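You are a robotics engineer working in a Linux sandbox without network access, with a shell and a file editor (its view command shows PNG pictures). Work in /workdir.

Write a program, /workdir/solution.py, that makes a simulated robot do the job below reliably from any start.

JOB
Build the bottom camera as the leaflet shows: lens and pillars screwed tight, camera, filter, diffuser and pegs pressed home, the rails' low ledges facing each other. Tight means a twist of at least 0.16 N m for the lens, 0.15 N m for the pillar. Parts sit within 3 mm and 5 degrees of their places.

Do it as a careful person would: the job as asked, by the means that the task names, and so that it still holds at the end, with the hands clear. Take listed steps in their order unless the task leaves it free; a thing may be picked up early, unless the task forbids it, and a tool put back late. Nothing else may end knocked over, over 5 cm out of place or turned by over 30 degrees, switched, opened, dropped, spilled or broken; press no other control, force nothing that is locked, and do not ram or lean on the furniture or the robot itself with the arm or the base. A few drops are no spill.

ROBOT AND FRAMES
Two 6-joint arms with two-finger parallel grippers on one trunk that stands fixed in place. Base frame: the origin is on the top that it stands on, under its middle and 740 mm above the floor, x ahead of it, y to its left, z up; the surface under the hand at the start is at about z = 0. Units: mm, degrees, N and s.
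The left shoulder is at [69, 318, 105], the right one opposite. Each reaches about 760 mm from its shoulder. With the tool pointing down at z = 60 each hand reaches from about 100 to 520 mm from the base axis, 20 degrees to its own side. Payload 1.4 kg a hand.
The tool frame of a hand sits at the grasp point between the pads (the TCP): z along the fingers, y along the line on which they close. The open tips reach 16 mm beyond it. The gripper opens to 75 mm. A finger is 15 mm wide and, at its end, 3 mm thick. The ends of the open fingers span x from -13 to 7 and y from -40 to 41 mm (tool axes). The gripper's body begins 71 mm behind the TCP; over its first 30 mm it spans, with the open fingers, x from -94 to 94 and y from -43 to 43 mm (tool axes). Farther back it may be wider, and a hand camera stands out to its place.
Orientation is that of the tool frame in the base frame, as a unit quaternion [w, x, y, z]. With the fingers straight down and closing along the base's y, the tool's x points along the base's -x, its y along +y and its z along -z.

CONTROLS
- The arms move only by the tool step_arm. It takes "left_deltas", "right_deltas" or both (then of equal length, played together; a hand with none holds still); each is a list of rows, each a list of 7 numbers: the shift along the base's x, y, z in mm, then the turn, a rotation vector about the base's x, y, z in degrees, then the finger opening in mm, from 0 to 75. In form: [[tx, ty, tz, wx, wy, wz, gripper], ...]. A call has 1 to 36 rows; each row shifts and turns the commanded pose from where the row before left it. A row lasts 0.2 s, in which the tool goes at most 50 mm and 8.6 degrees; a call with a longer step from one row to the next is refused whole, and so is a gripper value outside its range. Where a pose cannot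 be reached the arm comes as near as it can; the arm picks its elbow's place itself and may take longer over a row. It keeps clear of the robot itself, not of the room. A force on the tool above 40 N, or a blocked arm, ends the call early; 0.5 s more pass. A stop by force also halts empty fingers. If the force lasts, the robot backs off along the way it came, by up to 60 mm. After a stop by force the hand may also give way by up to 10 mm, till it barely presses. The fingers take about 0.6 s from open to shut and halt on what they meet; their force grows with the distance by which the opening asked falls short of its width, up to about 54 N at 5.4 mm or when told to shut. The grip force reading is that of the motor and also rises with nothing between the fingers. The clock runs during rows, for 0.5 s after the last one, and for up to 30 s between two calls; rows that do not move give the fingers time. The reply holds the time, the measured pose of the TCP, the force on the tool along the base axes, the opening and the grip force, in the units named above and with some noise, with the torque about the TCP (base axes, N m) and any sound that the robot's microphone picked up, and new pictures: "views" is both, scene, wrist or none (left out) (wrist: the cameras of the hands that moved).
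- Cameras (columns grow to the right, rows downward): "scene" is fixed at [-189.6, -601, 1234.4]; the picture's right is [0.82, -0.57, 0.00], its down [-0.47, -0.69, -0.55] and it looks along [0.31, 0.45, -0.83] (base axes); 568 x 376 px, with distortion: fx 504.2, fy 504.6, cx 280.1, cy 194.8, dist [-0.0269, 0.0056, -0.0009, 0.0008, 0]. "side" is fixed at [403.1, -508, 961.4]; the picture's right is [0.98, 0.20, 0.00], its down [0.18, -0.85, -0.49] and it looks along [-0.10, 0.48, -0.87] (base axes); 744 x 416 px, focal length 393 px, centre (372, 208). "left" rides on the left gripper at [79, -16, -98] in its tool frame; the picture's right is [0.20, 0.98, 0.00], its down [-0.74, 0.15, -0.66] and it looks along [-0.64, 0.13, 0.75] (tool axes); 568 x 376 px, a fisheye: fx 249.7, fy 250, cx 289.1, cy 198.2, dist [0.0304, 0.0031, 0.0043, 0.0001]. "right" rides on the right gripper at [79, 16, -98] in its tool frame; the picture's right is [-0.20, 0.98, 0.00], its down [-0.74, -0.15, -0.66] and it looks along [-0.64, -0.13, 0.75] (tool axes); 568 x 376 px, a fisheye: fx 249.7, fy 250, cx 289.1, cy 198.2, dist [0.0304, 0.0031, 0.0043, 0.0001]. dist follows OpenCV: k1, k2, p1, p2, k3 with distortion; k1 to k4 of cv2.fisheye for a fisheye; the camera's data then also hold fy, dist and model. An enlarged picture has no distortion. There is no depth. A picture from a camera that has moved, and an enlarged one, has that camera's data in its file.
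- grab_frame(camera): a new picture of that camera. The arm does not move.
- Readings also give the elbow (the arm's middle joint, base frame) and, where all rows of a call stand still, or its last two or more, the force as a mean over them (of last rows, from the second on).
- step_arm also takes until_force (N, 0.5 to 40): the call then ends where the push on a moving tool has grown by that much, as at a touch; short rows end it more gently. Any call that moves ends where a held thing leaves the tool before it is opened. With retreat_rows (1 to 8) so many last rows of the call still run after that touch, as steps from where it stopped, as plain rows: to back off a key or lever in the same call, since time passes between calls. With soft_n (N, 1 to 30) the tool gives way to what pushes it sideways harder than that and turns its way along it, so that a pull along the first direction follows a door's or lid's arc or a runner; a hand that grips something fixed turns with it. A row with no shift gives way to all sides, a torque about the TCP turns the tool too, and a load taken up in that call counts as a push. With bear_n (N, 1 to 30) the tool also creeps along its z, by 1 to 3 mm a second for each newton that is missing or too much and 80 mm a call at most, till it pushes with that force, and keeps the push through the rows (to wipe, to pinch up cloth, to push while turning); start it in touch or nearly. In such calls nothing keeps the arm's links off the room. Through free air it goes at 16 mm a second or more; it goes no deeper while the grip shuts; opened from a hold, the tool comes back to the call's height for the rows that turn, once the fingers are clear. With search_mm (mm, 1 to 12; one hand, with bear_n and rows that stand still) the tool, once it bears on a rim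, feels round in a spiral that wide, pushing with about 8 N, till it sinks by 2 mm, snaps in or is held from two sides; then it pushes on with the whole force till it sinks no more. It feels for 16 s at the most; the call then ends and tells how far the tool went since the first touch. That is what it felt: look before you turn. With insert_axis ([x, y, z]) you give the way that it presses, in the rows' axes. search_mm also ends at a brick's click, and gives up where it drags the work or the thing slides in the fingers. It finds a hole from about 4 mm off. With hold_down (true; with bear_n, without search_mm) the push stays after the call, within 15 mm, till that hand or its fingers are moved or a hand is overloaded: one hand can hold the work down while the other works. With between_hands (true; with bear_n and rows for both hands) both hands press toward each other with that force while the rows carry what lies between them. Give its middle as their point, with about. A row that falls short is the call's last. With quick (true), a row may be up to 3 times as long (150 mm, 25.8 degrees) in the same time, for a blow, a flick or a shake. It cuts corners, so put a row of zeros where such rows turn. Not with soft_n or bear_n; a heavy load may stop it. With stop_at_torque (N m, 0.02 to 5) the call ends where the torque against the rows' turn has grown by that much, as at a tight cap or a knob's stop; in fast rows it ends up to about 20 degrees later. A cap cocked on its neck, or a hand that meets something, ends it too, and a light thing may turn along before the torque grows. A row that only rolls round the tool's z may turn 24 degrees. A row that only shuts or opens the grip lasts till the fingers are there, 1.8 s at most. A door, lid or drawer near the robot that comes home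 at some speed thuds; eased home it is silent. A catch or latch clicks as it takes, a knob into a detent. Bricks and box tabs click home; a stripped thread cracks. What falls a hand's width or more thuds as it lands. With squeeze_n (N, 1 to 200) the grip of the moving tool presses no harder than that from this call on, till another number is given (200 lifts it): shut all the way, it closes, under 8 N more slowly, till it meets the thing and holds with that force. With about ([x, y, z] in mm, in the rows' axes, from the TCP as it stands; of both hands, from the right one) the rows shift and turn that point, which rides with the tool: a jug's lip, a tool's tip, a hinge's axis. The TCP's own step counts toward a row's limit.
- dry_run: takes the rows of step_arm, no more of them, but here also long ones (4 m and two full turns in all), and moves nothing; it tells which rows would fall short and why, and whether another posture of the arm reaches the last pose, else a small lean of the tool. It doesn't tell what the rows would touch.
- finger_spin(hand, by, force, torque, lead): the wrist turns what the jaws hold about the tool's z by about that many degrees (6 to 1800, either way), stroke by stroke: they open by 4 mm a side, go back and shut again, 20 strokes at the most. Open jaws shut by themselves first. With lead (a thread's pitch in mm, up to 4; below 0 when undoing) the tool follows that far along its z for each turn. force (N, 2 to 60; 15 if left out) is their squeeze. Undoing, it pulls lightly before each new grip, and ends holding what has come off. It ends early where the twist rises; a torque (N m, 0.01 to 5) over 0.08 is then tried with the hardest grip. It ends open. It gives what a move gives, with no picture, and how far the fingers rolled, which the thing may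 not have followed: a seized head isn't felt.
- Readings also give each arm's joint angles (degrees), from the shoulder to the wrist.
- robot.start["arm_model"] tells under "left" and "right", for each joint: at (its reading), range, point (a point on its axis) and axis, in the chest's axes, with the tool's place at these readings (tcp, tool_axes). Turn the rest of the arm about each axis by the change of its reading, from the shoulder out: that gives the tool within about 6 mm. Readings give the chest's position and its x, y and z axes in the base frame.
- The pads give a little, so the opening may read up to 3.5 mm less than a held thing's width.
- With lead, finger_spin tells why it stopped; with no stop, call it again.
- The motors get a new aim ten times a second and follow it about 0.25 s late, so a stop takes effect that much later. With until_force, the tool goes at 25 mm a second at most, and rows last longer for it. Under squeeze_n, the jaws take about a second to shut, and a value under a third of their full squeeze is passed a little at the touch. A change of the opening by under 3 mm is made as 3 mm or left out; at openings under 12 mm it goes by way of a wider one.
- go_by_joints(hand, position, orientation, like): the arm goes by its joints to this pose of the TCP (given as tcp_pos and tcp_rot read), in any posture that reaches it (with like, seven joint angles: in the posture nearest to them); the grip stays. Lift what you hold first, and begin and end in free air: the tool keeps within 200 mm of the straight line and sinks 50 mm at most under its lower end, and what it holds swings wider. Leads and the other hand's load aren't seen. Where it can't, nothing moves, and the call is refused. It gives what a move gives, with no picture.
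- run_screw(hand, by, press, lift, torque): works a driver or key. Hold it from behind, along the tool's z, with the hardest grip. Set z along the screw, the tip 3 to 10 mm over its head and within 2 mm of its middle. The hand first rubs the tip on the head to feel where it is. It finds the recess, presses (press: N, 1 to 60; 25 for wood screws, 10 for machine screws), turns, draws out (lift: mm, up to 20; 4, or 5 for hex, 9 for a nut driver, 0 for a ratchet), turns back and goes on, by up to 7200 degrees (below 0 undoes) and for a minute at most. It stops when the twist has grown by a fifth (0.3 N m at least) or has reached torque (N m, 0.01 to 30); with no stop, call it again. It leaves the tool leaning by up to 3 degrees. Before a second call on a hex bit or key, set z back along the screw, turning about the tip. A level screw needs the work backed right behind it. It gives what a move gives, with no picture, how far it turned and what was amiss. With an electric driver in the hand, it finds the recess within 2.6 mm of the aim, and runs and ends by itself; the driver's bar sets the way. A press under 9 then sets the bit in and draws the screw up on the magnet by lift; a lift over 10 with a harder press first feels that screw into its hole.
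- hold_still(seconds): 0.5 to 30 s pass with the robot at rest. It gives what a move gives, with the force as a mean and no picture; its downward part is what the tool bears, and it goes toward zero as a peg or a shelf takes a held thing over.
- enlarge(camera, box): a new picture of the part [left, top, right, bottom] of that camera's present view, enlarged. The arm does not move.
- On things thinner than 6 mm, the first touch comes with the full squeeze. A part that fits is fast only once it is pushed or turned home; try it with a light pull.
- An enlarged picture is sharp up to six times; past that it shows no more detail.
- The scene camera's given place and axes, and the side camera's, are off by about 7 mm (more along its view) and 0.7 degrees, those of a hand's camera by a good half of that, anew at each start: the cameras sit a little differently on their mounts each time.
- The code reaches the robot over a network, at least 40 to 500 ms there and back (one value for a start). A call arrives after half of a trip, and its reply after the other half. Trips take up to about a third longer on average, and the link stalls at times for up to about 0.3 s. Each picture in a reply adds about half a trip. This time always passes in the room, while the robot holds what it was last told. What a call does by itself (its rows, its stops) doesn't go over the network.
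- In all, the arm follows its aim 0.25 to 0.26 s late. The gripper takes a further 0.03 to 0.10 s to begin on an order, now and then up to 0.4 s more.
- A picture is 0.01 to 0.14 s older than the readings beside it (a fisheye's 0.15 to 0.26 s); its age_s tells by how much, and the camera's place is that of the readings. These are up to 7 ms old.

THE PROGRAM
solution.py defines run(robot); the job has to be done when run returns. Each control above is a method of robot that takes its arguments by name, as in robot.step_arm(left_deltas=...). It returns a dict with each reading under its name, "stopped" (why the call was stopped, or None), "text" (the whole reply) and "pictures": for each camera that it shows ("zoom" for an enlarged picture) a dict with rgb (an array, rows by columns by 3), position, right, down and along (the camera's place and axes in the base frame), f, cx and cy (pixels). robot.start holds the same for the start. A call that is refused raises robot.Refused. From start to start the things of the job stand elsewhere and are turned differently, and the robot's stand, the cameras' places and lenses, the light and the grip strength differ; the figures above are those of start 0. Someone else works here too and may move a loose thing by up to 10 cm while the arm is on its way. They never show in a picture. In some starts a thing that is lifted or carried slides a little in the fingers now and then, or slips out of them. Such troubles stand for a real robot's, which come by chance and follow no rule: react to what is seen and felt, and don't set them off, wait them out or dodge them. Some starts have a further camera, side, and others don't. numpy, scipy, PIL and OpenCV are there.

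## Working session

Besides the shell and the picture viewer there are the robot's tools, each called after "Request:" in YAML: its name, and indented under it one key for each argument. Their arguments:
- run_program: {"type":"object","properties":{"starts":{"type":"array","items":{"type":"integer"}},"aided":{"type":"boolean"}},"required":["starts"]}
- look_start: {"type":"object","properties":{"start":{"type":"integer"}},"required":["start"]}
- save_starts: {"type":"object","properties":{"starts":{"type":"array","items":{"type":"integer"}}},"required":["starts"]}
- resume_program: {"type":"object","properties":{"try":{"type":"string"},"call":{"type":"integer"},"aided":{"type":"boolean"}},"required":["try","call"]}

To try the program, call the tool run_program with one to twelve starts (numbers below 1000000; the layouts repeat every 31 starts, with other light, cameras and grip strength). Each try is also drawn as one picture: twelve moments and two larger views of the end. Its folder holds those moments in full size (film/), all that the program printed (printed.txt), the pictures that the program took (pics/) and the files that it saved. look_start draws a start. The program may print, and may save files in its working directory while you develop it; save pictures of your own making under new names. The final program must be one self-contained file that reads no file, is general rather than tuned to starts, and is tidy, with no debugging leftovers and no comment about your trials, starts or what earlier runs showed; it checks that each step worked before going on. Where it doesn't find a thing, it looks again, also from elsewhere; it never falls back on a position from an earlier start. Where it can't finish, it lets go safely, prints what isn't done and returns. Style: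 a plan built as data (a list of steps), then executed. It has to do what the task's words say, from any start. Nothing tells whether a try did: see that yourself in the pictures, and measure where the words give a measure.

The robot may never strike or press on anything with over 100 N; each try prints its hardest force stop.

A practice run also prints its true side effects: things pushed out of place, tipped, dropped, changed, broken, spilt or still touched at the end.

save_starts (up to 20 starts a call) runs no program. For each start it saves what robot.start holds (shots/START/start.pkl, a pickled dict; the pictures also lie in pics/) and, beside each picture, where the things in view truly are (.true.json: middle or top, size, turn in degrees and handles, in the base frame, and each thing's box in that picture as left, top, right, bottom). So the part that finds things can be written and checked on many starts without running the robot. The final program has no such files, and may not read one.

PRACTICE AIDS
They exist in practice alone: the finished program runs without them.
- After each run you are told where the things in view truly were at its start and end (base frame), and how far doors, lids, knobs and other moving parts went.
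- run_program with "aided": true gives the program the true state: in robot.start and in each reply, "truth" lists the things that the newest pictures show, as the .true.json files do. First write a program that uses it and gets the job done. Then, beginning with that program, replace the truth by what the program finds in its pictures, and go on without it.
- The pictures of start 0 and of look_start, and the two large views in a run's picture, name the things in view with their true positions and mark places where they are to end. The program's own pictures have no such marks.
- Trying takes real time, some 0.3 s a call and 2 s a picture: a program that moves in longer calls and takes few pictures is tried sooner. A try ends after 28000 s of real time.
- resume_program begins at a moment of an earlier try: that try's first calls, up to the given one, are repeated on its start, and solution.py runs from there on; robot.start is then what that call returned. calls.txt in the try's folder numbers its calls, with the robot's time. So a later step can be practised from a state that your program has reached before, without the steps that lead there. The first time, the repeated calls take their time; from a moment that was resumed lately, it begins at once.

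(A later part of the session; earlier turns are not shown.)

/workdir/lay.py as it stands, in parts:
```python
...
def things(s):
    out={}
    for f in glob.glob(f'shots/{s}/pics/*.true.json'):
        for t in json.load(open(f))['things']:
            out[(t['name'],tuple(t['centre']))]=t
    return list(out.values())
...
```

```bash
cd /workdir; cat dev/src/5_parts.py dev/src/6_world.py dev/dbg.py solution.py dev/build.py
```

```text
# ---------------------------------------------------------------- parts

@dataclass
class Grasp:
    tool: np.ndarray    # the tool's pose in the part's frame
    width: float
    cost: float
    mounts: bool        # whether the part can be mounted while held so


def grasps(centre, width, tilts, depth=6, yaws=(0,), mount_tilt=40):
    """Grasps that close on centre, depth beyond the TCP, leaning about the closing line."""
    return [Grasp(pose(centre) @ turned(EZ, yaw) @ turned(EY, 180 - tilt) @ pose((0, 0, -depth)),
                  width, min(abs(tilt), abs(abs(tilt) - 90)) / 30, abs(tilt) <= mount_tilt)
            for yaw in yaws for tilt in tilts]


def lying(radius):
    return pose((0, 0, radius), (0, 90, 0))


@dataclass
class Kind:
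    name: str
    shape: Shape
    symmetry: int       # how many turns about z leave it the same; ROUND for any
    grasps: list
    rests: list = field(default_factory=lambda: [pose()])   # how it can lie on the table

    @property
    def turns(self):
        return turned(EZ, np.arange(self.symmetry) * 360 / self.symmetry)


ROUND = 24
UPRIGHT_TILTS = (0, 10, -10, 20, -20, 30, -30)
ANY_TILTS = UPRIGHT_TILTS + tuple(s * t for t in (40, 50, 60, 75, 90, 105, 120) for s in (1, -1))

BASE = Kind("base", base_shape(), 2, [])
CAMERA = Kind("camera", camera_shape(), 4, grasps((0, 0, 24), 44, UPRIGHT_TILTS))
LENS = Kind("lens", lens_shape(), ROUND, grasps((0, 0, 26), 34, ANY_TILTS, 5, mount_tilt=30),
            [pose(), lying(17)])
FILTER = Kind("filter", filter_shape(), ROUND, grasps((0, 0, 7), 38, UPRIGHT_TILTS, 11))
PILLAR = Kind("pillar", pillar_shape(), ROUND,
              grasps((0, 0, 66), 26, UPRIGHT_TILTS, 4) + grasps((0, 0, 50), 26, ANY_TILTS[7:], 7, mount_tilt=0),
              [pose(), lying(13)])
PLATE = Kind("plate", plate_shape(), 2,
             grasps((0, 0, 12), 50, UPRIGHT_TILTS[:5], 11, range(0, 180, 15)))
LIGHT = Kind("ring light", light_shape(), ROUND, grasps((0, 36, 21), 20, UPRIGHT_TILTS, 8, (0, 180)))
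DIFFUSER = Kind("diffuser", diffuser_shape(), ROUND, grasps((0, 33.7, 13), 25, UPRIGHT_TILTS, 12, (0, 180)))
PEG = Kind("peg", peg_shape(), ROUND, grasps((0, 0, 42), 14, ANY_TILTS[:11], 6, mount_tilt=50), [lying(7)])
RAIL = Kind("rail", rail_shape(), 1, grasps((0, 0, 7), 14, ANY_TILTS[:9], 11, (0, 180)))


class Part(Unknown):
    """A thing whose pose is tracked: on the table, in a hand, or on the base."""

    def __init__(self, state, kind, T, sigma, parent=None):
        super().__init__(state, T, sigma, parent)
        self.kind, self.shape = kind, kind.shape

    @property
    def middle(self):
        return apply(self.pose, self.shape.bounds()[0])

    def outline(self):
        """Corners of the part's solids, in the base frame."""
        signs = np.array(list(itertools.product((-1, 1), repeat=3)))
        return apply(self.pose, np.vstack([c + signs * half for c, half, _, _ in self.shape.solids]))


# ---------------------------------------------------------------- the cell

def resting(shift, turn):
    """Standard deviations for a thing that lies flat."""
    return (shift, shift, 0.15, 0.15, 0.15, turn)


class Cell:
    """What is known of the arms and of the things round them, and how it is kept up to date."""

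    def __init__(self, robot):
        self.robot, self.state = robot, State()
        self.arms = [Arm(robot, side, self.state) for side in ("left", "right")]
        self.parts, self.room = [], []

    def add(self, kind, T, sigma):
        self.parts.append(Part(self.state, kind, T, sigma))
        return self.parts[-1]

    def obstacles(self, arm, without=()):
        """Everything that an arm must keep clear of, but for the parts named."""
        column = Shape().solid((-50, -50, 0), (50, 50, 135), True).solid((-40, -100, 0), (40, 100, 20))
        mast = Shape().solid((-55, -55, 0), (55, 55, 130), True).solid((-200, -40, 130), (35, 40, 900))
        posed = [(pose(), mast)] + [(each.mount.value, column) for each in self.arms] + self.room
        for other in self.arms:
            if other is not arm:
                hand = apply(other.pose, np.array([(0, 0, -20), (-44, 0, -75), (65, 0, -105), (-44, 0, -150)]))
                for centre in np.vstack([other.limbs(other.angles)[0], hand]):
                    posed.append((pose(centre), Shape().solid((-55,) * 3, (55,) * 3, True)))
        return Obstacles(posed + [(part.pose, part.shape) for part in self.parts
                                  if part not in without and part is not arm.held])

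    def covered(self, arm, part):
        """A test of which points, in the camera's frame, other things than part hide."""
        camera = arm.camera_place.pose
        centre, radius = part.shape.bounds()
        towards = apply(inv(camera) @ part.pose, centre)
        screens = [(inv(arm.camera_place.value), Fingers(float(arm.reading("grip_width"))))]
        for other in self.parts:
            T, (middle, size) = inv(camera) @ other.pose, other.shape.bounds()
            middle = apply(T, middle)
            share = np.clip(middle @ towards / (towards @ towards), 0, 1)
            if other is not part and norm(middle - share * towards) < size + radius * min(2 * share, 1):
                screens.append((T, other.shape))

        def hidden(points):
            return np.any([shape.hides(inv(T)[:3, 3], apply(inv(T), points), 0.7 if i == 0 else -0.3)
                           for i, (T, shape) in enumerate(screens)], axis=0)
        return hidden

    def observe(self, arm, view, part, hidden=None, least_quality=0.5):
        """Fits a part in a picture and, if that is convincing, learns from it."""
        expected, J, covariance = self.state.relative(arm.camera_place, part)
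        centre = part.shape.bounds()[0]
        ray = inv(expected)[:3, 3] - centre
        noise = np.diag([0.12, 0.12, 0.12, 0.3, 0.3, 0.3]) ** 2
        noise[:3, :3] += np.outer(ray, ray) * 0.003 ** 2
        noise = adjoint(pose(centre)) @ noise @ adjoint(pose(centre)).T
        fit = view.fit(part.shape, expected, covariance + noise, hidden or self.covered(arm, part))
        if fit is None or fit.quality < least_quality or fit.surprise > 40:
            return None
        self.state.update(J, fit.information, fit.pull, noise)
        return fit

    def look(self, arm, wanted=(), points=None):
        """Takes a picture, fits the parts near its middle, and tells which wanted ones it missed."""
        if points is None and wanted:
            points = np.vstack([part.outline() for part in wanted])
        view = arm.picture(points)
        to_camera = inv(arm.camera_place.pose)
        others = [part for part in self.parts if part not in wanted and view.shows(apply(to_camera, part.middle))]
        others.sort(key=lambda part: norm(apply(to_camera, part.middle)) / part.shape.bounds()[1])
        missed = [part for part in wanted if not self.observe(arm, view, part)]
        for part in others[:4]:
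            self.observe(arm, view, part, least_quality=0.6)
        return missed

    def calibrate_hand(self, arm):
        """Finds how the camera sits on the hand from the outline of its fingers."""
        for opening in (75, 40):
            shape = Fingers(arm.set_grip(opening))
            fingers = Part(self.state, Kind("fingers", shape, 1, []), np.eye(4), np.zeros(6), arm)
            view = arm.picture(apply(arm.pose, np.array([(0, -55, -10), (0, 55, -10)])))
            self.observe(arm, view, fingers, lambda points: np.zeros(len(points), bool))

    # Paths

    def load(self, arm):
        """Balls, in the tool frame, that fill what the hand holds."""
        if arm.held:
            balls = arm.held.shape.balls()
            return np.c_[apply(arm.held.value, balls[:, :3]), balls[:, 3]]

    def vantage(self, arm, target, distance, anew=False):
        """A posture from which the arm's camera sees a point well; anew, from another side."""
        count = 1500
        camera = turned(EZ, RANDOM.uniform(-180, 180, count)) @ turned(EX, RANDOM.uniform(125, 180, count)) \
            @ turned(EZ, RANDOM.uniform(-180, 180, count))
        camera = pose(target) @ camera @ pose(np.outer(RANDOM.uniform(0.85, 1.3, count), -distance * EZ)) \
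            @ turned(EX, -20)
        postures = arm.solve(camera @ inv(arm.camera_place.value))
        good = (arm.linkage.slack(postures) > 5) & (np.abs(postures[:, 4]) < 60)
        postures, sights = postures[good], unit(camera[good, :3, 3] - target)
        if not len(postures):
            return None
        gaps = np.minimum(*arm.gaps(postures, self.obstacles(arm), 75, self.load(arm)))
        gaps = np.minimum(gaps, arm.tool(postures)[:, 2, 3] - 20)
        cost = norm(postures - arm.angles, axis=1) + 1e6 * (gaps < 25)
        if anew:
            cost += 600 * (sights @ unit(arm.camera_place.pose[:3, 3] - target) - 0.7).clip(0)
        return postures[cost.argmin()] if cost.min() < 1e6 else None

    def travel(self, arm, goal, speed=35):
        """Takes an arm to a joint posture along a path that keeps clear of everything."""
        obstacles, start = self.obstacles(arm), arm.angles.copy()
        opening, load = float(arm.reading("grip_width")), self.load(arm)
        ends = np.array([start, goal])
        end_gaps = np.minimum(*arm.gaps(ends, obstacles, opening, load))
        end_places = arm.tool(ends)[:, :3, 3]

        def free(a, b):
            way = np.linspace(a, b, int(np.abs(b - a) @ (1, 1, 0.8, 0.6, 0.6, 0.3) / 2.5) + 2)
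            places = arm.tool(way)[:, :3, 3]
            from_ends = norm(places[:, None] - end_places, axis=2)
            needed = np.minimum(25, (end_gaps - 2 + 0.2 * from_ends).min(1))
            gaps = np.minimum(*arm.gaps(way, obstacles, opening, load))
            return (np.minimum(gaps, places[:, 2] - 16) >= needed).all()

        way = connect(start, goal, free, arm.linkage)
        if arm.follow(way[1:], speed, rest=2):
            raise Trouble("the arm met something on its way")


def connect(start, goal, free, linkage):
    """A short chain of postures from start to goal with free links; grows a tree from each end."""
    if free(start, goal):
        return [start, goal]
    trees = [[[start]], [[goal]]]
    for attempt in range(600):
        grown, other = trees[attempt % 2], trees[1 - attempt % 2]
        root = grown[RANDOM.integers(len(grown))]
        if attempt % 3:
            posture = root[-1] + RANDOM.uniform(0.3, 2) * RANDOM.normal((0, 8, 3, 0, 0, 0), (8, 8, 10, 14, 10, 14))
        else:
            posture = start + RANDOM.random(6) * (goal - start)
            posture[1:4] = RANDOM.normal((100, -100, 45), 20)
            root = min(grown, key=lambda chain: norm(chain[-1] - posture))
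        if linkage.slack(posture) < 3 or abs(posture[4]) > 70 or not free(root[-1], posture):
            continue
        grown.append(root + [posture])
        for chain in sorted(other, key=lambda chain: norm(chain[-1] - posture))[:2]:
            if free(posture, chain[-1]):
                way = (grown[-1] + chain[::-1])[::-1 if attempt % 2 else 1]
                short = [way[0]]
                while len(way) > 1:
                    way = way[next(i for i in range(len(way) - 1, 0, -1) if i == 1 or free(way[0], way[i])):]
                    short.append(way[0])
                return short
    raise Trouble("no free path")


import sys,os,time,pickle; sys.path.insert(0,'/workdir/dev'); sys.path.insert(0,'/workdir')
os.environ['OMP_NUM_THREADS']=os.environ['OPENBLAS_NUM_THREADS']='1'
import main
from main import *
cv2.setNumThreads(1)
np.set_printoptions(precision=2,suppress=True,linewidth=200)
KINDS={'camera base':BASE,'camera':CAMERA,'lens':LENS,'lens filter':FILTER,'pillar':PILLAR,'brass peg':PEG,'carrier plate':PLATE,'ring light':LIGHT,'diffuser ring':DIFFUSER,'board rail':RAIL}
def truepose(t):
    R=turned(EZ,t['yaw'])@turned(EY,90 if t['tilt']>45 else 0); return pose(np.array(t['centre'])-R[:3,2]*t['size'][2]/2)@R
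class Log:
    def __init__(s,robot):
        s.robot=robot; s.start=robot.start; s.Refused=robot.Refused; s.last=robot.start; s.n=0; s.truth=robot.start.get('truth'); s.f=open('log.txt','w'); s.g=open('texts.txt','w'); s.pic=0
    def p(s,*a): print('[%d %.0f]'%(s.n,s.last['t']),*a,file=s.f,flush=True)
    def __getattr__(s,n):
        def f(**k):
            r=getattr(s.robot,n)(**k); s.n+=1
            if 'left_tcp_pos' in r: s.last=r
            if r.get('truth'): s.truth=r['truth']
            x=[l for l in r['text'].split('\n') if not l.startswith(('left','right','chest','t:','truth','picture')) and l.strip()]
            if n in('enlarge','grab_frame'): x=[]
            print(s.n,n,{a:(len(b) if 'deltas' in a else b) for a,b in k.items()},x,file=s.g,flush=True)
            if x: s.p('   TEXT',n,' | '.join(x)[:400])
            return r
        return f
def overlay(cell,arm,view,parts):
    im=np.ascontiguousarray((255*(view.rgb[:,:,::-1]/255)**.75).astype(np.uint8))
    for part in parts:
        T=inv(arm.camera_place.pose)@part.pose; P,_=part.shape.edges(inv(T)[:3,3],view.focal[0]); X=apply(T,P); X=X[view.shows(X)]
        if len(X) and not isinstance(part.shape,Fingers): X=X[~cell.covered(arm,part)(X)]
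        for u in view.pixels(X): cv2.circle(im,tuple((u*16).astype(int)),18,(0,0,255) if part.parent is not arm else (255,0,255),-1,cv2.LINE_AA,4)
    return im
def hook(R):
    os.makedirs('ov',exist_ok=True)
    obs,fit0=Cell.observe,View.fit
    def fit(s,*a,**k): R.fit=fit0(s,*a,**k); return R.fit
    def observe(s,arm,view,part,*a,**k):
        before=inv(arm.camera_place.pose)@part.pose; t0=time.process_time()
        r=obs(s,arm,view,part,*a,**k); f=R.fit
        if f: R.p('     obs',part.kind.name,'OK ' if r else 'BAD','q%.2f n%d s%.0f'%(f.quality,f.count,f.surprise),difference(arm.camera_place.pose@f.pose,arm.camera_place.pose@before),'%.2fs'%(time.process_time()-t0))
        view.__dict__.setdefault('seen',[]).append(part)
        cv2.imwrite('ov/%04d.jpg'%R.n,overlay(s,arm,view,view.seen),[1,85])
        return r
    Cell.observe=observe; View.fit=fit
def terr(cell,R,part):
    T=[t for t in R.truth if KINDS.get(t['name']) is part.kind]
    if not T: return 'no truth'
    c=apply(part.pose,EZ*T[0]['size'][2]/2); t=min(T,key=lambda t:norm(c-t['centre']))
    return f"{part.kind.name} true {t['centre']} yaw {t['yaw']} tilt {t['tilt']} z {t['foot_top_z']} est {c.round(1)} lean {lean(part.pose):.1f}"
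def save(cell,R,name):
    for o in [cell]+cell.arms: o.robot=None
    pickle.dump((cell,R.n),open(f'{name}.pkl','wb'))
    for o in [cell]+cell.arms: o.robot=R
    R.p('CHECKPOINT',name)
def load(R,path):
    cell,R.n=pickle.load(open('/workdir/runs/'+path,'rb'))
    for o in [cell]+cell.arms: o.robot=R
    return cell
import sys; sys.path.insert(0,'/workdir/dev')
from dbg import *
def run(robot):
    R=Log(robot); hook(R); cell=Cell(R)
    import lay; os.chdir('/workdir'); TT=lay.things(0); os.chdir(os.path.dirname(R.f.name) or CWD)
    for t in TT: cell.add(KINDS[t['name']],truepose(t),resting(2,2))
    cell.room.append((pose((520,160,0),(0,0,-8)),Shape().solid((0,-230,0),(200,230,320))))
    cell.room.append((pose((457,425,0),(0,0,8)),Shape().solid((-22,-105,0),(22,105,14))))
    for a in cell.arms:
        a.renew_aim(); cell.calibrate_hand(a); R.p(a.side,difference(a.camera_place.value,a.read_camera))
    L,Rr=cell.arms
    park={L:np.array([60,110,-100,30,0,0.]),Rr:np.array([-60,110,-100,30,0,0.])}
    for a in cell.arms: cell.travel(a,park[a])
    for a in cell.arms:
        near=sorted(cell.parts,key=lambda p:norm(p.middle-a.linkage.foot))[:9 if a is L else 5]
        for p in near:
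            q=cell.vantage(a,p.middle,220,anew=True)
            if q is None: continue
            cell.travel(a,q); R.p('look',a.side,p.kind.name,q); cell.look(a,[p],p.middle+130*np.array([[1,0,0],[-1,0,0],[0,1,0],[0,-1,0]]))
        R.p(a.side,'mount',twist(a.placing()),'offs',a.offsets.value,'cam',difference(a.camera_place.value,a.read_camera),'local',twist(a.local.value))
        for k in range(3):
            X=np.array([590,160+(k-1)*90,170.]); q=None
        cell.travel(a,park[a])
    for p in cell.parts: R.p(terr(cell,R,p))
    save(cell,R,'c1')
CWD=os.getcwd()
import glob,sys
src=''.join(open(f).read() for f in sorted(glob.glob('/workdir/dev/src/[0-9]*.py')))
open('/workdir/dev/main.py','w').write(src.rstrip()+'\n')
```

View /workdir/start0/pics/000_scene.png

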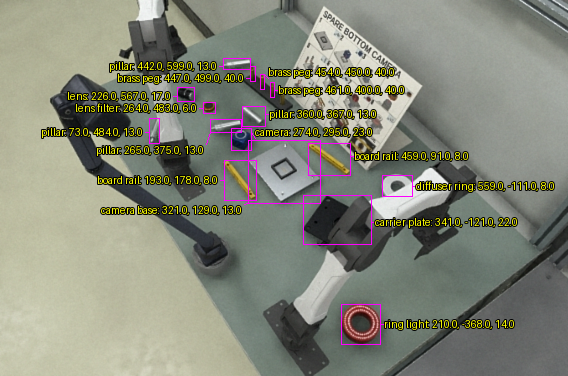

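View /workdir/pics/lay.png

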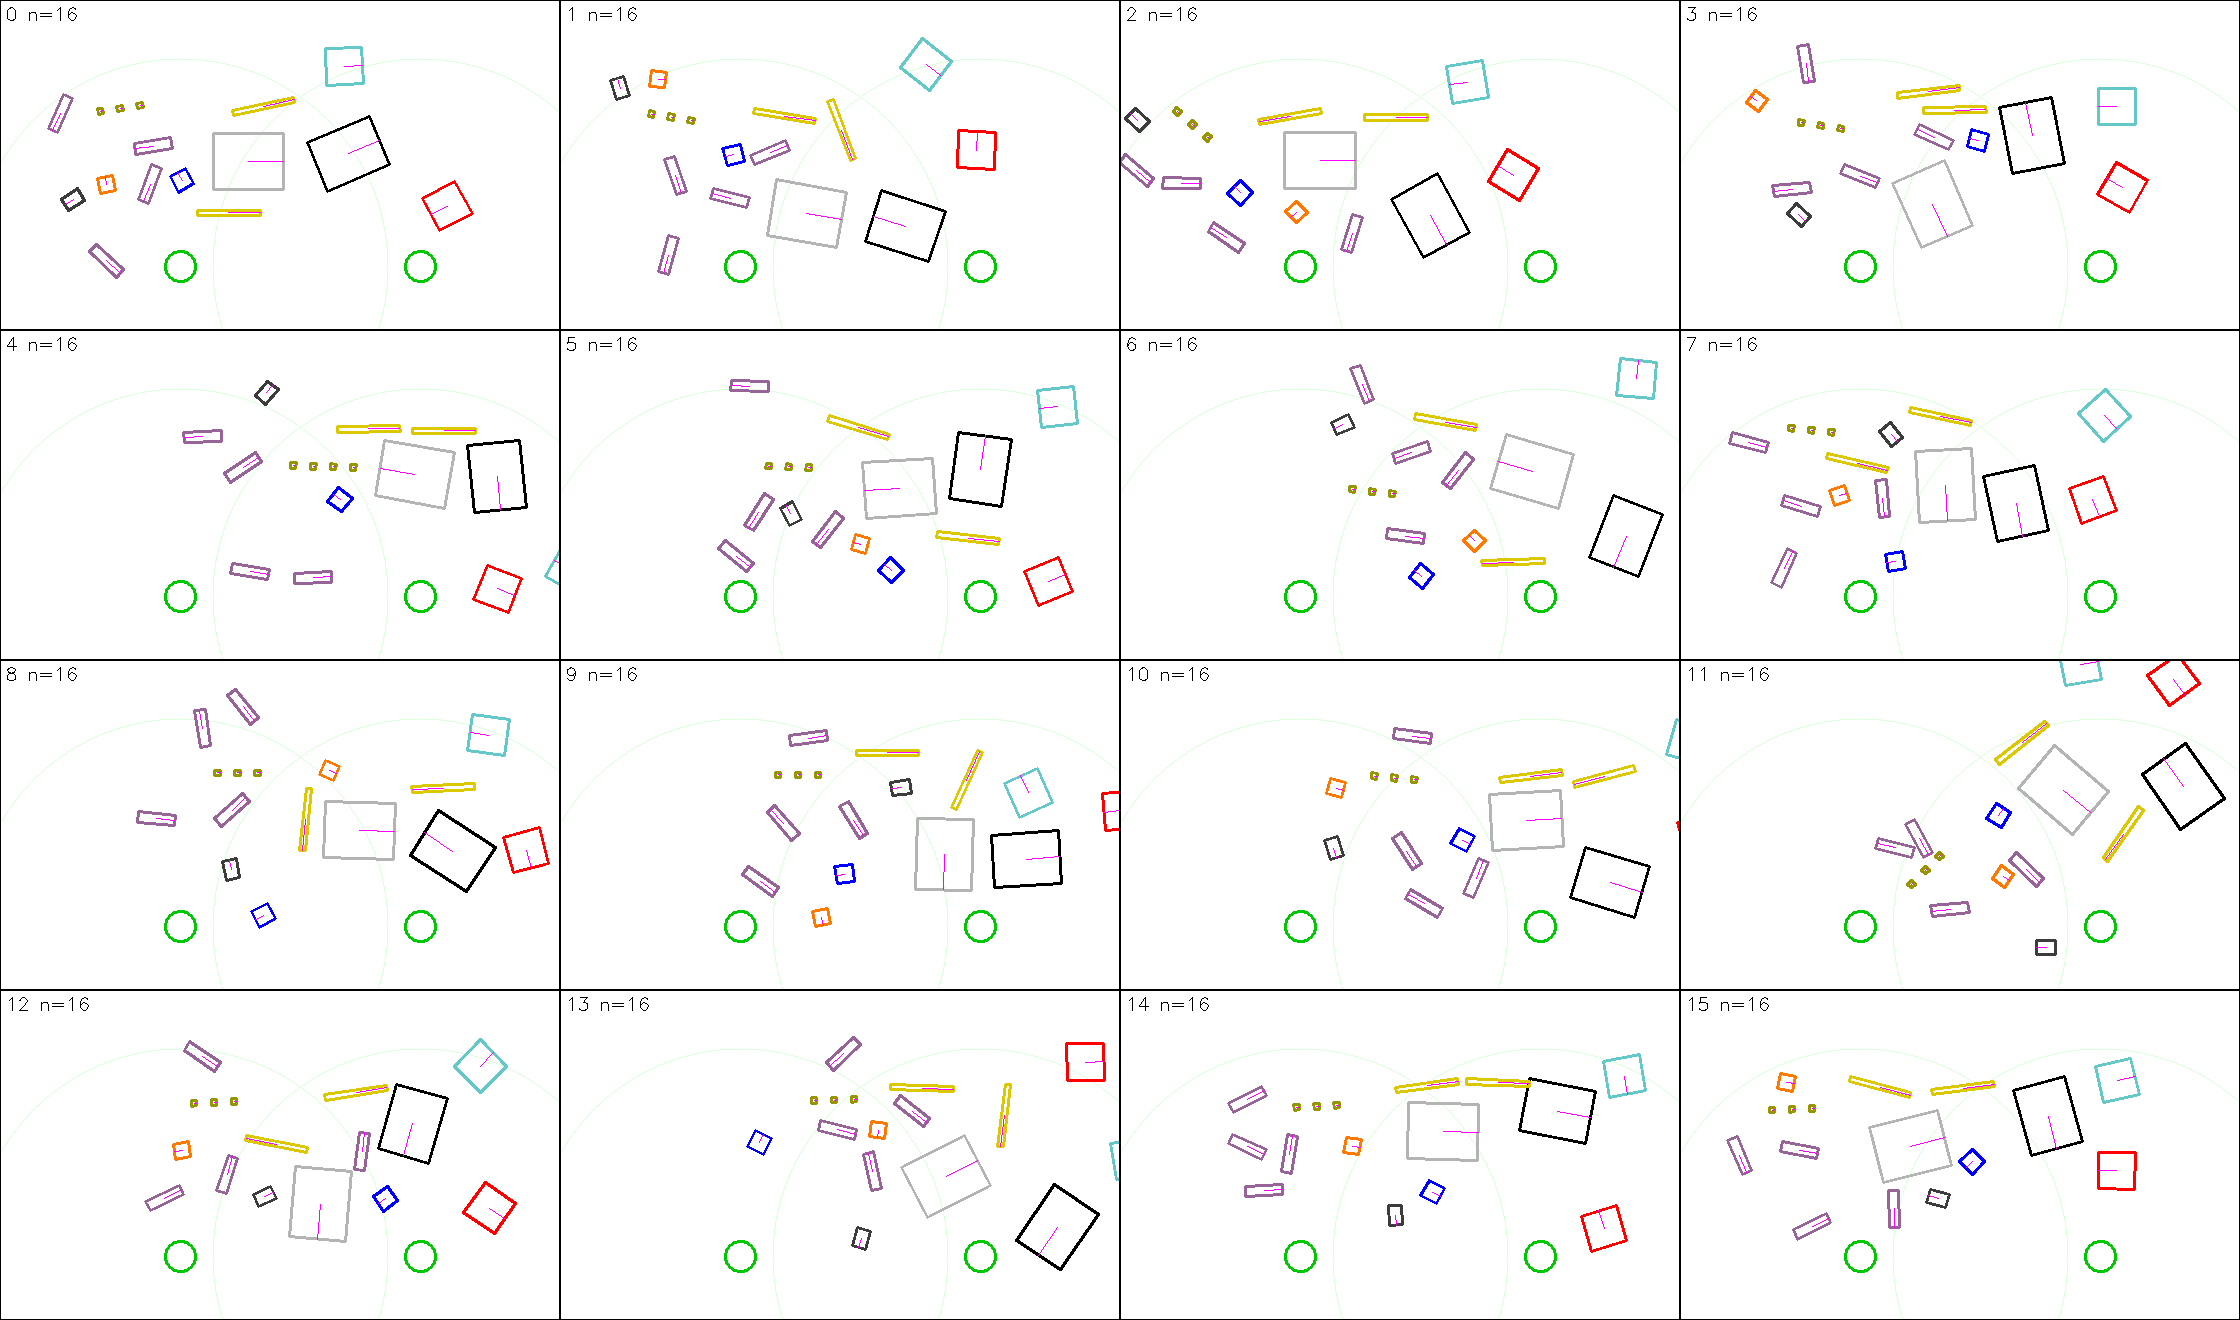

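```bash
cd /workdir; cat lay.py mont.py dev/plot.py; ls runs runs/010_start0 shots/0 shots/0/pics; python -c "
import lay
for t in lay.things(0): print(t)
"; cat runs/010_start0/log.txt | cut -c1-170 | head -120
```

```text
import json,glob,numpy as np,cv2,pickle
def things(s):
    out={}
    for f in glob.glob(f'shots/{s}/pics/*.true.json'):
        for t in json.load(open(f))['things']:
            out[(t['name'],tuple(t['centre']))]=t
    return list(out.values())
if __name__=='__main__':
    tiles=[]
    col={'camera base':(180,180,180),'carrier plate':(0,0,0),'ring light':(0,0,255),'board rail':(0,200,220),'camera':(255,0,0),'lens':(60,60,60),'lens filter':(0,120,255),'pillar':(150,100,150),'diffuser ring':(200,200,100),'brass peg':(0,150,150)}
    for s in range(16):
        im=np.full((330,560,3),255,np.uint8); k=0.4
        P=lambda x,y:(int(300-y*k),int(290-x*k))
        for sy in (300,-300):
            cv2.circle(im,P(60,sy),int(520*k),(220,255,220),1); cv2.circle(im,P(60,sy),15,(0,200,0),2)
        T=things(s)
        for t in T:
            x,y,z=t['centre'];a=np.radians(t['yaw']);L,W,H=t['size']
            if t['tilt']>45: L=H
            u=np.array([np.cos(a),np.sin(a)]);v=np.array([-u[1],u[0]])
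            pts=np.array([P(*(np.array([x,y])+i*L/2*u+j*W/2*v)) for i,j in((1,1),(1,-1),(-1,-1),(-1,1))])
            cv2.polylines(im,[pts],True,col.get(t['name'],(255,0,255)),2)
            cv2.line(im,P(x,y),P(*(np.array([x,y])+L/2*u)),(255,0,255),1)
        cv2.putText(im,f'{s} n={len(T)}',(5,20),0,0.6,(0,0,0),1)
        cv2.rectangle(im,(0,0),(559,329),(0,0,0),1)
        tiles.append(im)
        print(s,[(t['name'],t['centre'],t['yaw'],t['size']) for t in T if t['name'] in('camera base','carrier plate')], set((t['name'],tuple(t['size']),t['tilt']) for t in T)-set((t['name'],tuple(t['size']),t['tilt']) for t in things(0)))
    cv2.imwrite('pics/lay.png',np.vstack([np.hstack(tiles[r*4:r*4+4]) for r in range(4)]))
import cv2,numpy as np,sys,glob
def mont(files,out,cols=3,w=568,h=376,label=True):
    ims=[]
    for f in files:
        im=cv2.imread(f) if isinstance(f,str) else f
        s=min(w/im.shape[1],h/im.shape[0])
        im=cv2.resize(im,None,fx=s,fy=s,interpolation=cv2.INTER_AREA if s<1 else cv2.INTER_CUBIC)
        c=np.zeros((h,w,3),np.uint8); c[:im.shape[0],:im.shape[1]]=im[:h,:w]
        if label and isinstance(f,str): cv2.putText(c,f.split('/')[-1][:-4],(4,14),0,0.5,(0,255,255),1)
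        ims.append(c)
    while len(ims)%cols: ims.append(np.zeros((h,w,3),np.uint8))
    cv2.imwrite(out,np.vstack([np.hstack(ims[r:r+cols]) for r in range(0,len(ims),cols)]))
if __name__=='__main__':
    cols,w,h=map(int,sys.argv[1].split(','))
    mont(sys.argv[2:],'pics/m.png',cols,w,h)
import numpy as np,cv2
COL=[(0,0,220),(220,0,0),(0,150,0),(0,160,220),(200,0,200),(120,120,0),(0,0,0),(120,120,120)]
def plot(curves,w=500,h=330,title='',dots=True):
    im=np.full((h,w,3),255,np.uint8); X=np.concatenate([c[0] for c in curves]); Y=np.concatenate([c[1] for c in curves])
    x0,x1,y0,y1=np.nanmin(X),np.nanmax(X),np.nanmin(Y),np.nanmax(Y); x1+=1e-9;y1+=1e-9
    P=lambda x,y:np.c_[45+(x-x0)/(x1-x0)*(w-55),h-20-(y-y0)/(y1-y0)*(h-40)].astype(int)
    def ticks(a,b):
        s=10**np.floor(np.log10((b-a)/4)); s*=[1,2,5,10][np.searchsorted([1.5,3,7],(b-a)/4/s)]; return np.arange(np.ceil(a/s)*s,b,s)
    for t in ticks(x0,x1): p=P(np.array([t,t]),np.array([y0,y1])); cv2.line(im,p[0],p[1],(225,)*3); cv2.putText(im,'%g'%round(t,4),(p[0][0]-10,h-5),0,.38,(0,0,0))
    for t in ticks(y0,y1): p=P(np.array([x0,x1]),np.array([t,t])); cv2.line(im,p[0],p[1],(225,)*3); cv2.putText(im,'%g'%round(t,4),(2,p[0][1]+4),0,.38,(0,0,0))
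    for i,(x,y) in enumerate(curves):
        p=P(np.array(x,float),np.array(y,float)); cv2.polylines(im,[p],False,COL[i%8],1,cv2.LINE_AA)
        if dots:
            for u in p: cv2.circle(im,u,2,COL[i%8],-1)
    cv2.putText(im,title,(50,14),0,.45,(0,0,0)); return im
runs:
002_start0
003_start2
003_start6
003_start9
004_start0
005_start0
005_start7
006_start0
007_start0
008_start0
009_start0
010_start0

runs/010_start0:
c1.pkl
calls.txt
film
film.png
log.txt
ov
pics
printed.txt
solution.py
texts.txt

shots/0:
pics
start.pkl

shots/0/pics:
000_left.json
000_left.png
000_left.true.json
000_right.json
000_right.png
000_right.true.json
000_scene.json
000_scene.png
000_scene.true.json
000_side.json
000_side.png
000_side.true.json
{'name': 'camera base', 'centre': [321.0, 129.0, 13.0], 'size': [176.0, 140.0, 26.0], 'yaw': -90.0, 'tilt': 0, 'foot_top_z': [0.0, 26.0], 'box': [-9, 146, 28, 214]}
{'name': 'carrier plate', 'centre': [341.0, -121.0, 22.0], 'size': [168.0, 132.0, 16.0], 'yaw': -67.0, 'tilt': 0, 'foot_top_z': [14.0, 30.0]}
{'name': 'ring light', 'centre': [210.0, -368.0, 14.0], 'size': [92.0, 92.0, 28.0], 'yaw': 118.0, 'tilt': 0, 'foot_top_z': [0.0, 28.0]}
{'name': 'board rail', 'centre': [193.0, 178.0, 8.0], 'size': [156.0, 14.0, 16.0], 'yaw': -90.0, 'tilt': 0, 'foot_top_z': [0.0, 16.0]}
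{'name': 'board rail', 'centre': [459.0, 91.0, 8.0], 'size': [156.0, 14.0, 16.0], 'yaw': -78.0, 'tilt': 0, 'foot_top_z': [0.0, 16.0], 'box': [-9, 218, 26, 235]}
{'name': 'camera', 'centre': [274.0, 295.0, 23.0], 'size': [44.0, 44.0, 45.0], 'yaw': 29.0, 'tilt': 0, 'foot_top_z': [0.0, 45.0], 'box': [-7, 137, 42, 193]}
{'name': 'lens', 'centre': [226.0, 567.0, 17.0], 'size': [34.0, 34.0, 48.0], 'yaw': 123.0, 'tilt': 90, 'foot_top_z': [0.0, 34.0], 'box': [166, 125, 224, 174]}
{'name': 'lens filter', 'centre': [264.0, 483.0, 6.0], 'size': [38.0, 38.0, 12.0], 'yaw': 12.0, 'tilt': 0, 'foot_top_z': [0.0, 12.0], 'box': [111, 147, 147, 183]}
{'name': 'pillar', 'centre': [265.0, 375.0, 13.0], 'size': [26.0, 26.0, 93.0], 'yaw': 160.0, 'tilt': 90, 'foot_top_z': [0.0, 26.0], 'box': [41, 128, 73, 196]}
{'name': 'pillar', 'centre': [360.0, 367.0, 13.0], 'size': [26.0, 26.0, 93.0], 'yaw': 99.0, 'tilt': 90, 'foot_top_z': [0.0, 26.0], 'box': [51, 204, 101, 225]}
{'name': 'pillar', 'centre': [73.0, 484.0, 13.0], 'size': [26.0, 26.0, 93.0], 'yaw': -133.0, 'tilt': 90, 'foot_top_z': [0.0, 26.0], 'box': [17, -89, 185, 68]}
{'name': 'pillar', 'centre': [442.0, 599.0, 13.0], 'size': [26.0, 26.0, 93.0], 'yaw': 156.0, 'tilt': 90, 'foot_top_z': [0.0, 26.0], 'box': [206, 249, 243, 286]}
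{'name': 'diffuser ring', 'centre': [559.0, -111.0, 8.0], 'size': [92.0, 92.0, 16.0], 'yaw': -87.0, 'tilt': 0, 'foot_top_z': [0.0, 16.0], 'box': [-7, 243, -5, 249]}
{'name': 'brass peg', 'centre': [447.0, 499.0, 40.0], 'size': [14.0, 14.0, 67.0], 'yaw': -82.0, 'tilt': 0, 'foot_top_z': [6.0, 73.0]}
{'name': 'brass peg', 'centre': [454.0, 450.0, 40.0], 'size': [14.0, 14.0, 67.0], 'yaw': -82.0, 'tilt': 0, 'foot_top_z': [6.0, 73.0], 'box': [125, 275, 136, 291]}
{'name': 'brass peg', 'centre': [461.0, 400.0, 40.0], 'size': [14.0, 14.0, 67.0], 'yaw': -82.0, 'tilt': 0, 'foot_top_z': [6.0, 73.0], 'box': [98, 252, 122, 290]}
[3 2]      obs fingers OK  q0.96 n105 s1 [ 3.87  0.07 -7.02  0.36  0.18 -0.04] 0.14s
[5 4]      obs fingers OK  q1.00 n112 s1 [ 0.07 -0.05  0.13  0.16 -0.04  0.19] 0.03s
[5 4] left [ 4.17  0.79 -6.9   0.35 -0.09  0.1 ]
[8 7]      obs fingers OK  q1.00 n96 s2 [-5.85  1.61  6.31 -0.1  -0.4   0.07] 0.13s
[10 9]      obs fingers OK  q1.00 n112 s0 [ 0.12 -0.03  0.02 -0.01 -0.17 -0.03] 0.03s
[10 9] right [-6.63 -1.65  5.64 -0.06  0.37  0.05]
[13 19] look left rail [  -6.05   93.42 -108.27    3.73  -18.55  -29.5 ]
[14 19]      obs rail OK  q0.74 n120 s10 [-7.04  5.07 -4.56  3.84  7.49  1.55] 0.20s
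[14 19]      obs base BAD q0.36 n208 s7 [ 2.85 -4.73 -3.69 -0.24  1.01 -1.67] 0.40s
[15 26] look left pillar [  40.98   76.85 -104.63   -1.62   25.18   30.76]
[16 26]      obs pillar OK  q0.54 n88 s2 [ 6.64 -2.44  2.27  0.29 -0.1  -1.57] 0.20s
[17 34] look left camera [ -7.74  82.59 -93.41   3.58  10.65 -15.24]
[18 34]      obs camera BAD q0.08 n106 s1 [ 2.52 -0.62  0.66  0.11 -0.25 -0.13] 0.33s
[18 34]      obs base OK  q0.64 n158 s10 [ 2.74 -2.65  6.76 -0.04 -2.14 -0.57] 0.22s
[18 34]      obs rail OK  q0.80 n111 s3 [ 2.28 -3.02  0.6   0.05 -0.38  0.15] 0.41s
[18 34]      obs pillar BAD q0.56 n92 s1 [-1.96 -0.54  0.05  0.01  0.05 -1.09] 0.45s
[18 34]      obs pillar BAD q0.57 n70 s2 [ 0.59  2.94 -0.68 -0.24  0.03  0.56] 0.39s
[19 39] look left pillar [ 12.4   78.3  -88.44  -3.59  -3.02  45.02]
[20 39]      obs pillar OK  q0.53 n101 s5 [ 1.03  3.4   2.93  0.02 -0.52 -0.82] 0.37s
[20 39]      obs base BAD q0.44 n77 s3 [ 1.62 -1.74  3.11 -0.57 -0.09  0.18] 0.02s
[20 39]      obs pillar BAD q0.59 n79 s2 [ 0.15 -0.37  1.93 -0.27 -0.35  0.3 ] 0.45s
[20 39]      obs camera BAD q0.07 n114 s1 [ 1.95  0.86  0.11 -0.08 -0.06 -0.51] 0.46s
[21 43] look left filter [ 56.16  90.09 -95.85   1.41 -24.68  89.05]
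[22 43]      obs filter OK  q0.91 n76 s7 [ 8.18  0.78 -0.03 -0.15 -0.72 -0.1 ] 0.29s
[22 43]      obs lens BAD q0.56 n163 s4 [ 3.22  1.98 -1.34 -0.18 -0.04 -1.5 ] 0.19s
[22 43]      obs pillar OK  q0.62 n102 s4 [ 1.09 -1.71  1.74 -0.7  -0.4  -0.6 ] 0.03s
[22 43]      obs pillar BAD q0.52 n65 s1 [ 0.13 -2.12  0.37 -0.11 -0.08 -0.68] 0.02s
[22 43]      obs pillar OK  q0.65 n104 s8 [ 3.88 -1.47  4.45  0.69 -0.56 -0.42] 0.54s
[23 47] look left pillar [  7.04  84.76 -80.05  -5.3   -0.66  91.61]
[24 47]      obs pillar OK  q0.62 n102 s2 [-0.96  2.7  -0.13 -0.19  0.04 -1.45] 0.38s
[24 47]      obs base OK  q0.64 n98 s6 [-4.29  0.93  1.1  -0.08  0.14 -0.64] 0.05s
[24 47]      obs rail BAD q0.51 n159 s5 [-0.93  2.52  0.56 -0.61 -0.05 -0.24] 0.03s
[24 47]      obs pillar BAD q0.49 n90 s8 [ 2.19  2.06 -0.37 -0.09 -0.06 -0.26] 0.03s
[24 47]      obs rail OK  q0.82 n82 s4 [ 1.5   0.3  -0.75 -0.05  0.04 -0.14] 0.03s
[25 51] look left base [-47.62  66.56 -76.72  -6.39   7.8   94.39]
[26 51]      obs base OK  q0.70 n225 s26 [ 4.73  3.1   6.3  -1.27  0.18 -0.55] 0.67s
[26 51]      obs plate OK  q0.62 n88 s4 [-1.43 -3.33  1.39 -0.36  0.07 -0.85] 0.44s
[26 51]      obs rail OK  q0.69 n104 s1 [-0.02 -0.06 -0.3  -0.06  0.27 -0.  ] 0.03s
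[27 57] look left lens [ 18.64  74.45 -87.62  -5.67  34.6   83.75]
[28 57]      obs lens OK  q0.52 n145 s5 [-3.65  3.26 -1.15  0.07  0.15  0.07] 0.42s
[28 57]      obs filter OK  q0.86 n76 s8 [-2.49 -1.23 -2.13 -0.09  0.3  -0.1 ] 0.02s
[29 60] look left peg [-14.32  69.72 -74.18   2.6   36.    93.5 ]
[30 60]      obs peg OK  q0.66 n62 s3 [ 3.46  2.08 -0.16  0.02 -0.08 -0.04] 0.46s
[30 60]      obs pillar OK  q0.62 n73 s2 [-0.96  0.46  0.55  0.03  0.12  0.28] 0.03s
[30 60]      obs peg OK  q0.70 n66 s3 [ 3.23  1.66 -0.71 -0.25  0.11 -0.08] 0.46s
[30 60]      obs camera BAD q0.00 n56 s0 [ 0.  0.  0. -0.  0. -0.] 0.44s
[30 60]      obs peg BAD q0.46 n65 s3 [ 2.59  2.62 -0.63 -0.02  0.04 -0.06] 0.42s
[30 60] left mount [-18.43  -1.41   0.98  -0.44  -0.56   0.53] offs [ 0.   -0.95  1.77  3.38 -1.44  2.64] cam [ 4.2   0.89 -6.94  0.51 -0.12 -0.01] local [-0.41  0.43 -0.
[32 71] look right ring light [ -14.94  107.97 -106.71    0.57   -9.1    23.68]
[33 71]      obs ring light OK  q0.65 n171 s0 [ 1.94  0.01  0.3  -0.03 -0.39 -0.02] 0.22s
[34 74] look right plate [ 28.02  81.93 -83.29  10.24  -2.69  50.89]
[35 74]      obs plate OK  q0.72 n300 s4 [-1.34  7.15  0.26  1.23  0.37 -0.07] 0.21s
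[35 74]      obs diffuser OK  q0.66 n59 s3 [-1.7  -4.27  0.39 -0.11 -0.28 -0.45] 0.59s
[36 79] look right rail [ 68.66  67.33 -68.73  23.99   4.66  74.06]
[37 79]      obs rail OK  q0.96 n167 s4 [ 5.2   1.3   2.99  0.37 -0.51  0.1 ] 0.35s
[37 79]      obs base OK  q0.72 n145 s7 [ 1.09  0.69 -3.38  0.11  0.91  0.19] 0.03s
[37 79]      obs rail OK  q0.90 n90 s2 [ 0.31 -0.19 -1.1   0.07  0.13 -0.1 ] 0.02s
[37 79]      obs camera BAD q0.18 n91 s0 [1.19 0.75 0.06 0.02 0.03 0.42] 0.43s
[37 79]      obs pillar OK  q0.74 n73 s1 [ 0.09 -0.54 -0.14 -0.16 -0.01  0.07] 0.02s
[38 82] look right base [ 37.1   69.92 -76.42  27.47  31.95  84.1 ]
[39 82]      obs base OK  q0.76 n267 s8 [-3.24  1.83  1.4   0.17  0.23  0.41] 0.53s
[39 82]      obs rail OK  q0.75 n101 s1 [ 0.37 -0.45  0.39 -0.03  0.1   0.09] 0.02s
[39 82]      obs rail OK  q1.00 n76 s2 [-0.25  0.57  0.11  0.25 -0.13 -0.12] 0.02s
[40 87] look right diffuser [ -0.53  72.77 -88.02  44.34  33.63  96.67]
[41 87]      obs diffuser OK  q0.63 n153 s1 [ 1.45 -0.22 -0.48 -0.03  0.21 -0.04] 0.50s
[41 87] right mount [ 3.52 -3.41 -2.04  0.   -1.39  0.28] offs [ 0.   -1.2  -0.18 -0.58 -0.66 -0.05] cam [-6.37 -1.87  5.76 -0.17  0.22 -0.01] local [-0.18 -0.19 -0.16 -0
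[42 92] base true [321.0, 129.0, 13.0] yaw -90.0 tilt 0 z [0.0, 26.0] est [320.7 127.8  13.1] lean 0.1
[42 92] plate true [341.0, -121.0, 22.0] yaw -67.0 tilt 0 z [14.0, 30.0] est [ 340.6 -122.8   22. ] lean 0.0
[42 92] ring light true [210.0, -368.0, 14.0] yaw 118.0 tilt 0 z [0.0, 28.0] est [ 210.1 -371.    14. ] lean 0.0
[42 92] rail true [193.0, 178.0, 8.0] yaw -90.0 tilt 0 z [0.0, 16.0] est [192.2 176.8   8. ] lean 0.1
[42 92] rail true [459.0, 91.0, 8.0] yaw -78.0 tilt 0 z [0.0, 16.0] est [460.7  89.6   7.9] lean 0.1
[42 92] camera true [327.0, 273.0, 23.0] yaw 27.0 tilt 0 z [0.0, 45.0] est [274. 295.  23.] lean 0.0
[42 92] lens true [226.0, 567.0, 17.0] yaw 123.0 tilt 90 z [0.0, 34.0] est [224.5 569.7  17. ] lean 90.0
[42 92] filter true [264.0, 483.0, 6.0] yaw 12.0 tilt 0 z [0.0, 12.0] est [263.5 485.1   5.9] lean 0.0
[42 92] pillar true [265.0, 375.0, 13.0] yaw 160.0 tilt 90 z [0.0, 26.0] est [264.5 376.5  13.1] lean 90.0
[42 92] pillar true [360.0, 367.0, 13.0] yaw 99.0 tilt 90 z [0.0, 26.0] est [361.1 367.2  13. ] lean 90.0
[42 92] pillar true [73.0, 484.0, 13.0] yaw -133.0 tilt 90 z [0.0, 26.0] est [ 70.5 485.7  13. ] lean 90.0
[42 92] pillar true [442.0, 599.0, 13.0] yaw 156.0 tilt 90 z [0.0, 26.0] est [442.8 599.6  13. ] lean 90.0
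[42 92] diffuser true [559.0, -111.0, 8.0] yaw -87.0 tilt 0 z [0.0, 16.0] est [ 558.6 -113.4    8. ] lean 0.0
[42 92] peg true [447.0, 499.0, 40.0] yaw -82.0 tilt 0 z [6.0, 73.0] est [447. 499.  40.] lean 0.0
[42 92] peg true [454.0, 450.0, 40.0] yaw -82.0 tilt 0 z [6.0, 73.0] est [456.6 451.8  40. ] lean 0.0
[42 92] peg true [461.0, 400.0, 40.0] yaw -82.0 tilt 0 z [6.0, 73.0] est [463.5 401.3  40. ] lean 0.0
[42 92] CHECKPOINT c1
```

```bash
cd /workdir; ls runs/010_start0/ov runs/010_start0/pics | head -80; python mont.py 3,600,600 runs/010_start0/ov/0014.jpg runs/010_start0/ov/0016.jpg runs/010_start0/ov/0022.jpg runs/010_start0/ov/0026.jpg runs/010_start0/ov/0028.jpg runs/010_start0/ov/0039.jpg
```

```text
runs/010_start0/ov:
0003.jpg
0005.jpg
0008.jpg
0010.jpg
0014.jpg
0016.jpg
0018.jpg
0020.jpg
0022.jpg
0024.jpg
0026.jpg
0028.jpg
0030.jpg
0033.jpg
0035.jpg
0037.jpg
0039.jpg
0041.jpg

runs/010_start0/pics:
000_left.json
000_left.png
000_right.json
000_right.png
000_scene.json
000_scene.png
000_side.json
000_side.png
003_zoom.json
003_zoom.png
005_zoom.json
005_zoom.png
009_zoom.json
009_zoom.png
011_zoom.json
011_zoom.png
017_zoom.json
017_zoom.png
020_zoom.json
020_zoom.png
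023_zoom.json
023_zoom.png
025_zoom.json
025_zoom.png
028_zoom.json
028_zoom.png
030_zoom.json
030_zoom.png
033_zoom.json
033_zoom.png
036_zoom.json
036_zoom.png
038_zoom.json
038_zoom.png
042_zoom.json
042_zoom.png
045_zoom.json
045_zoom.png
047_zoom.json
047_zoom.png
050_zoom.json
050_zoom.png
052_zoom.json
052_zoom.png
```

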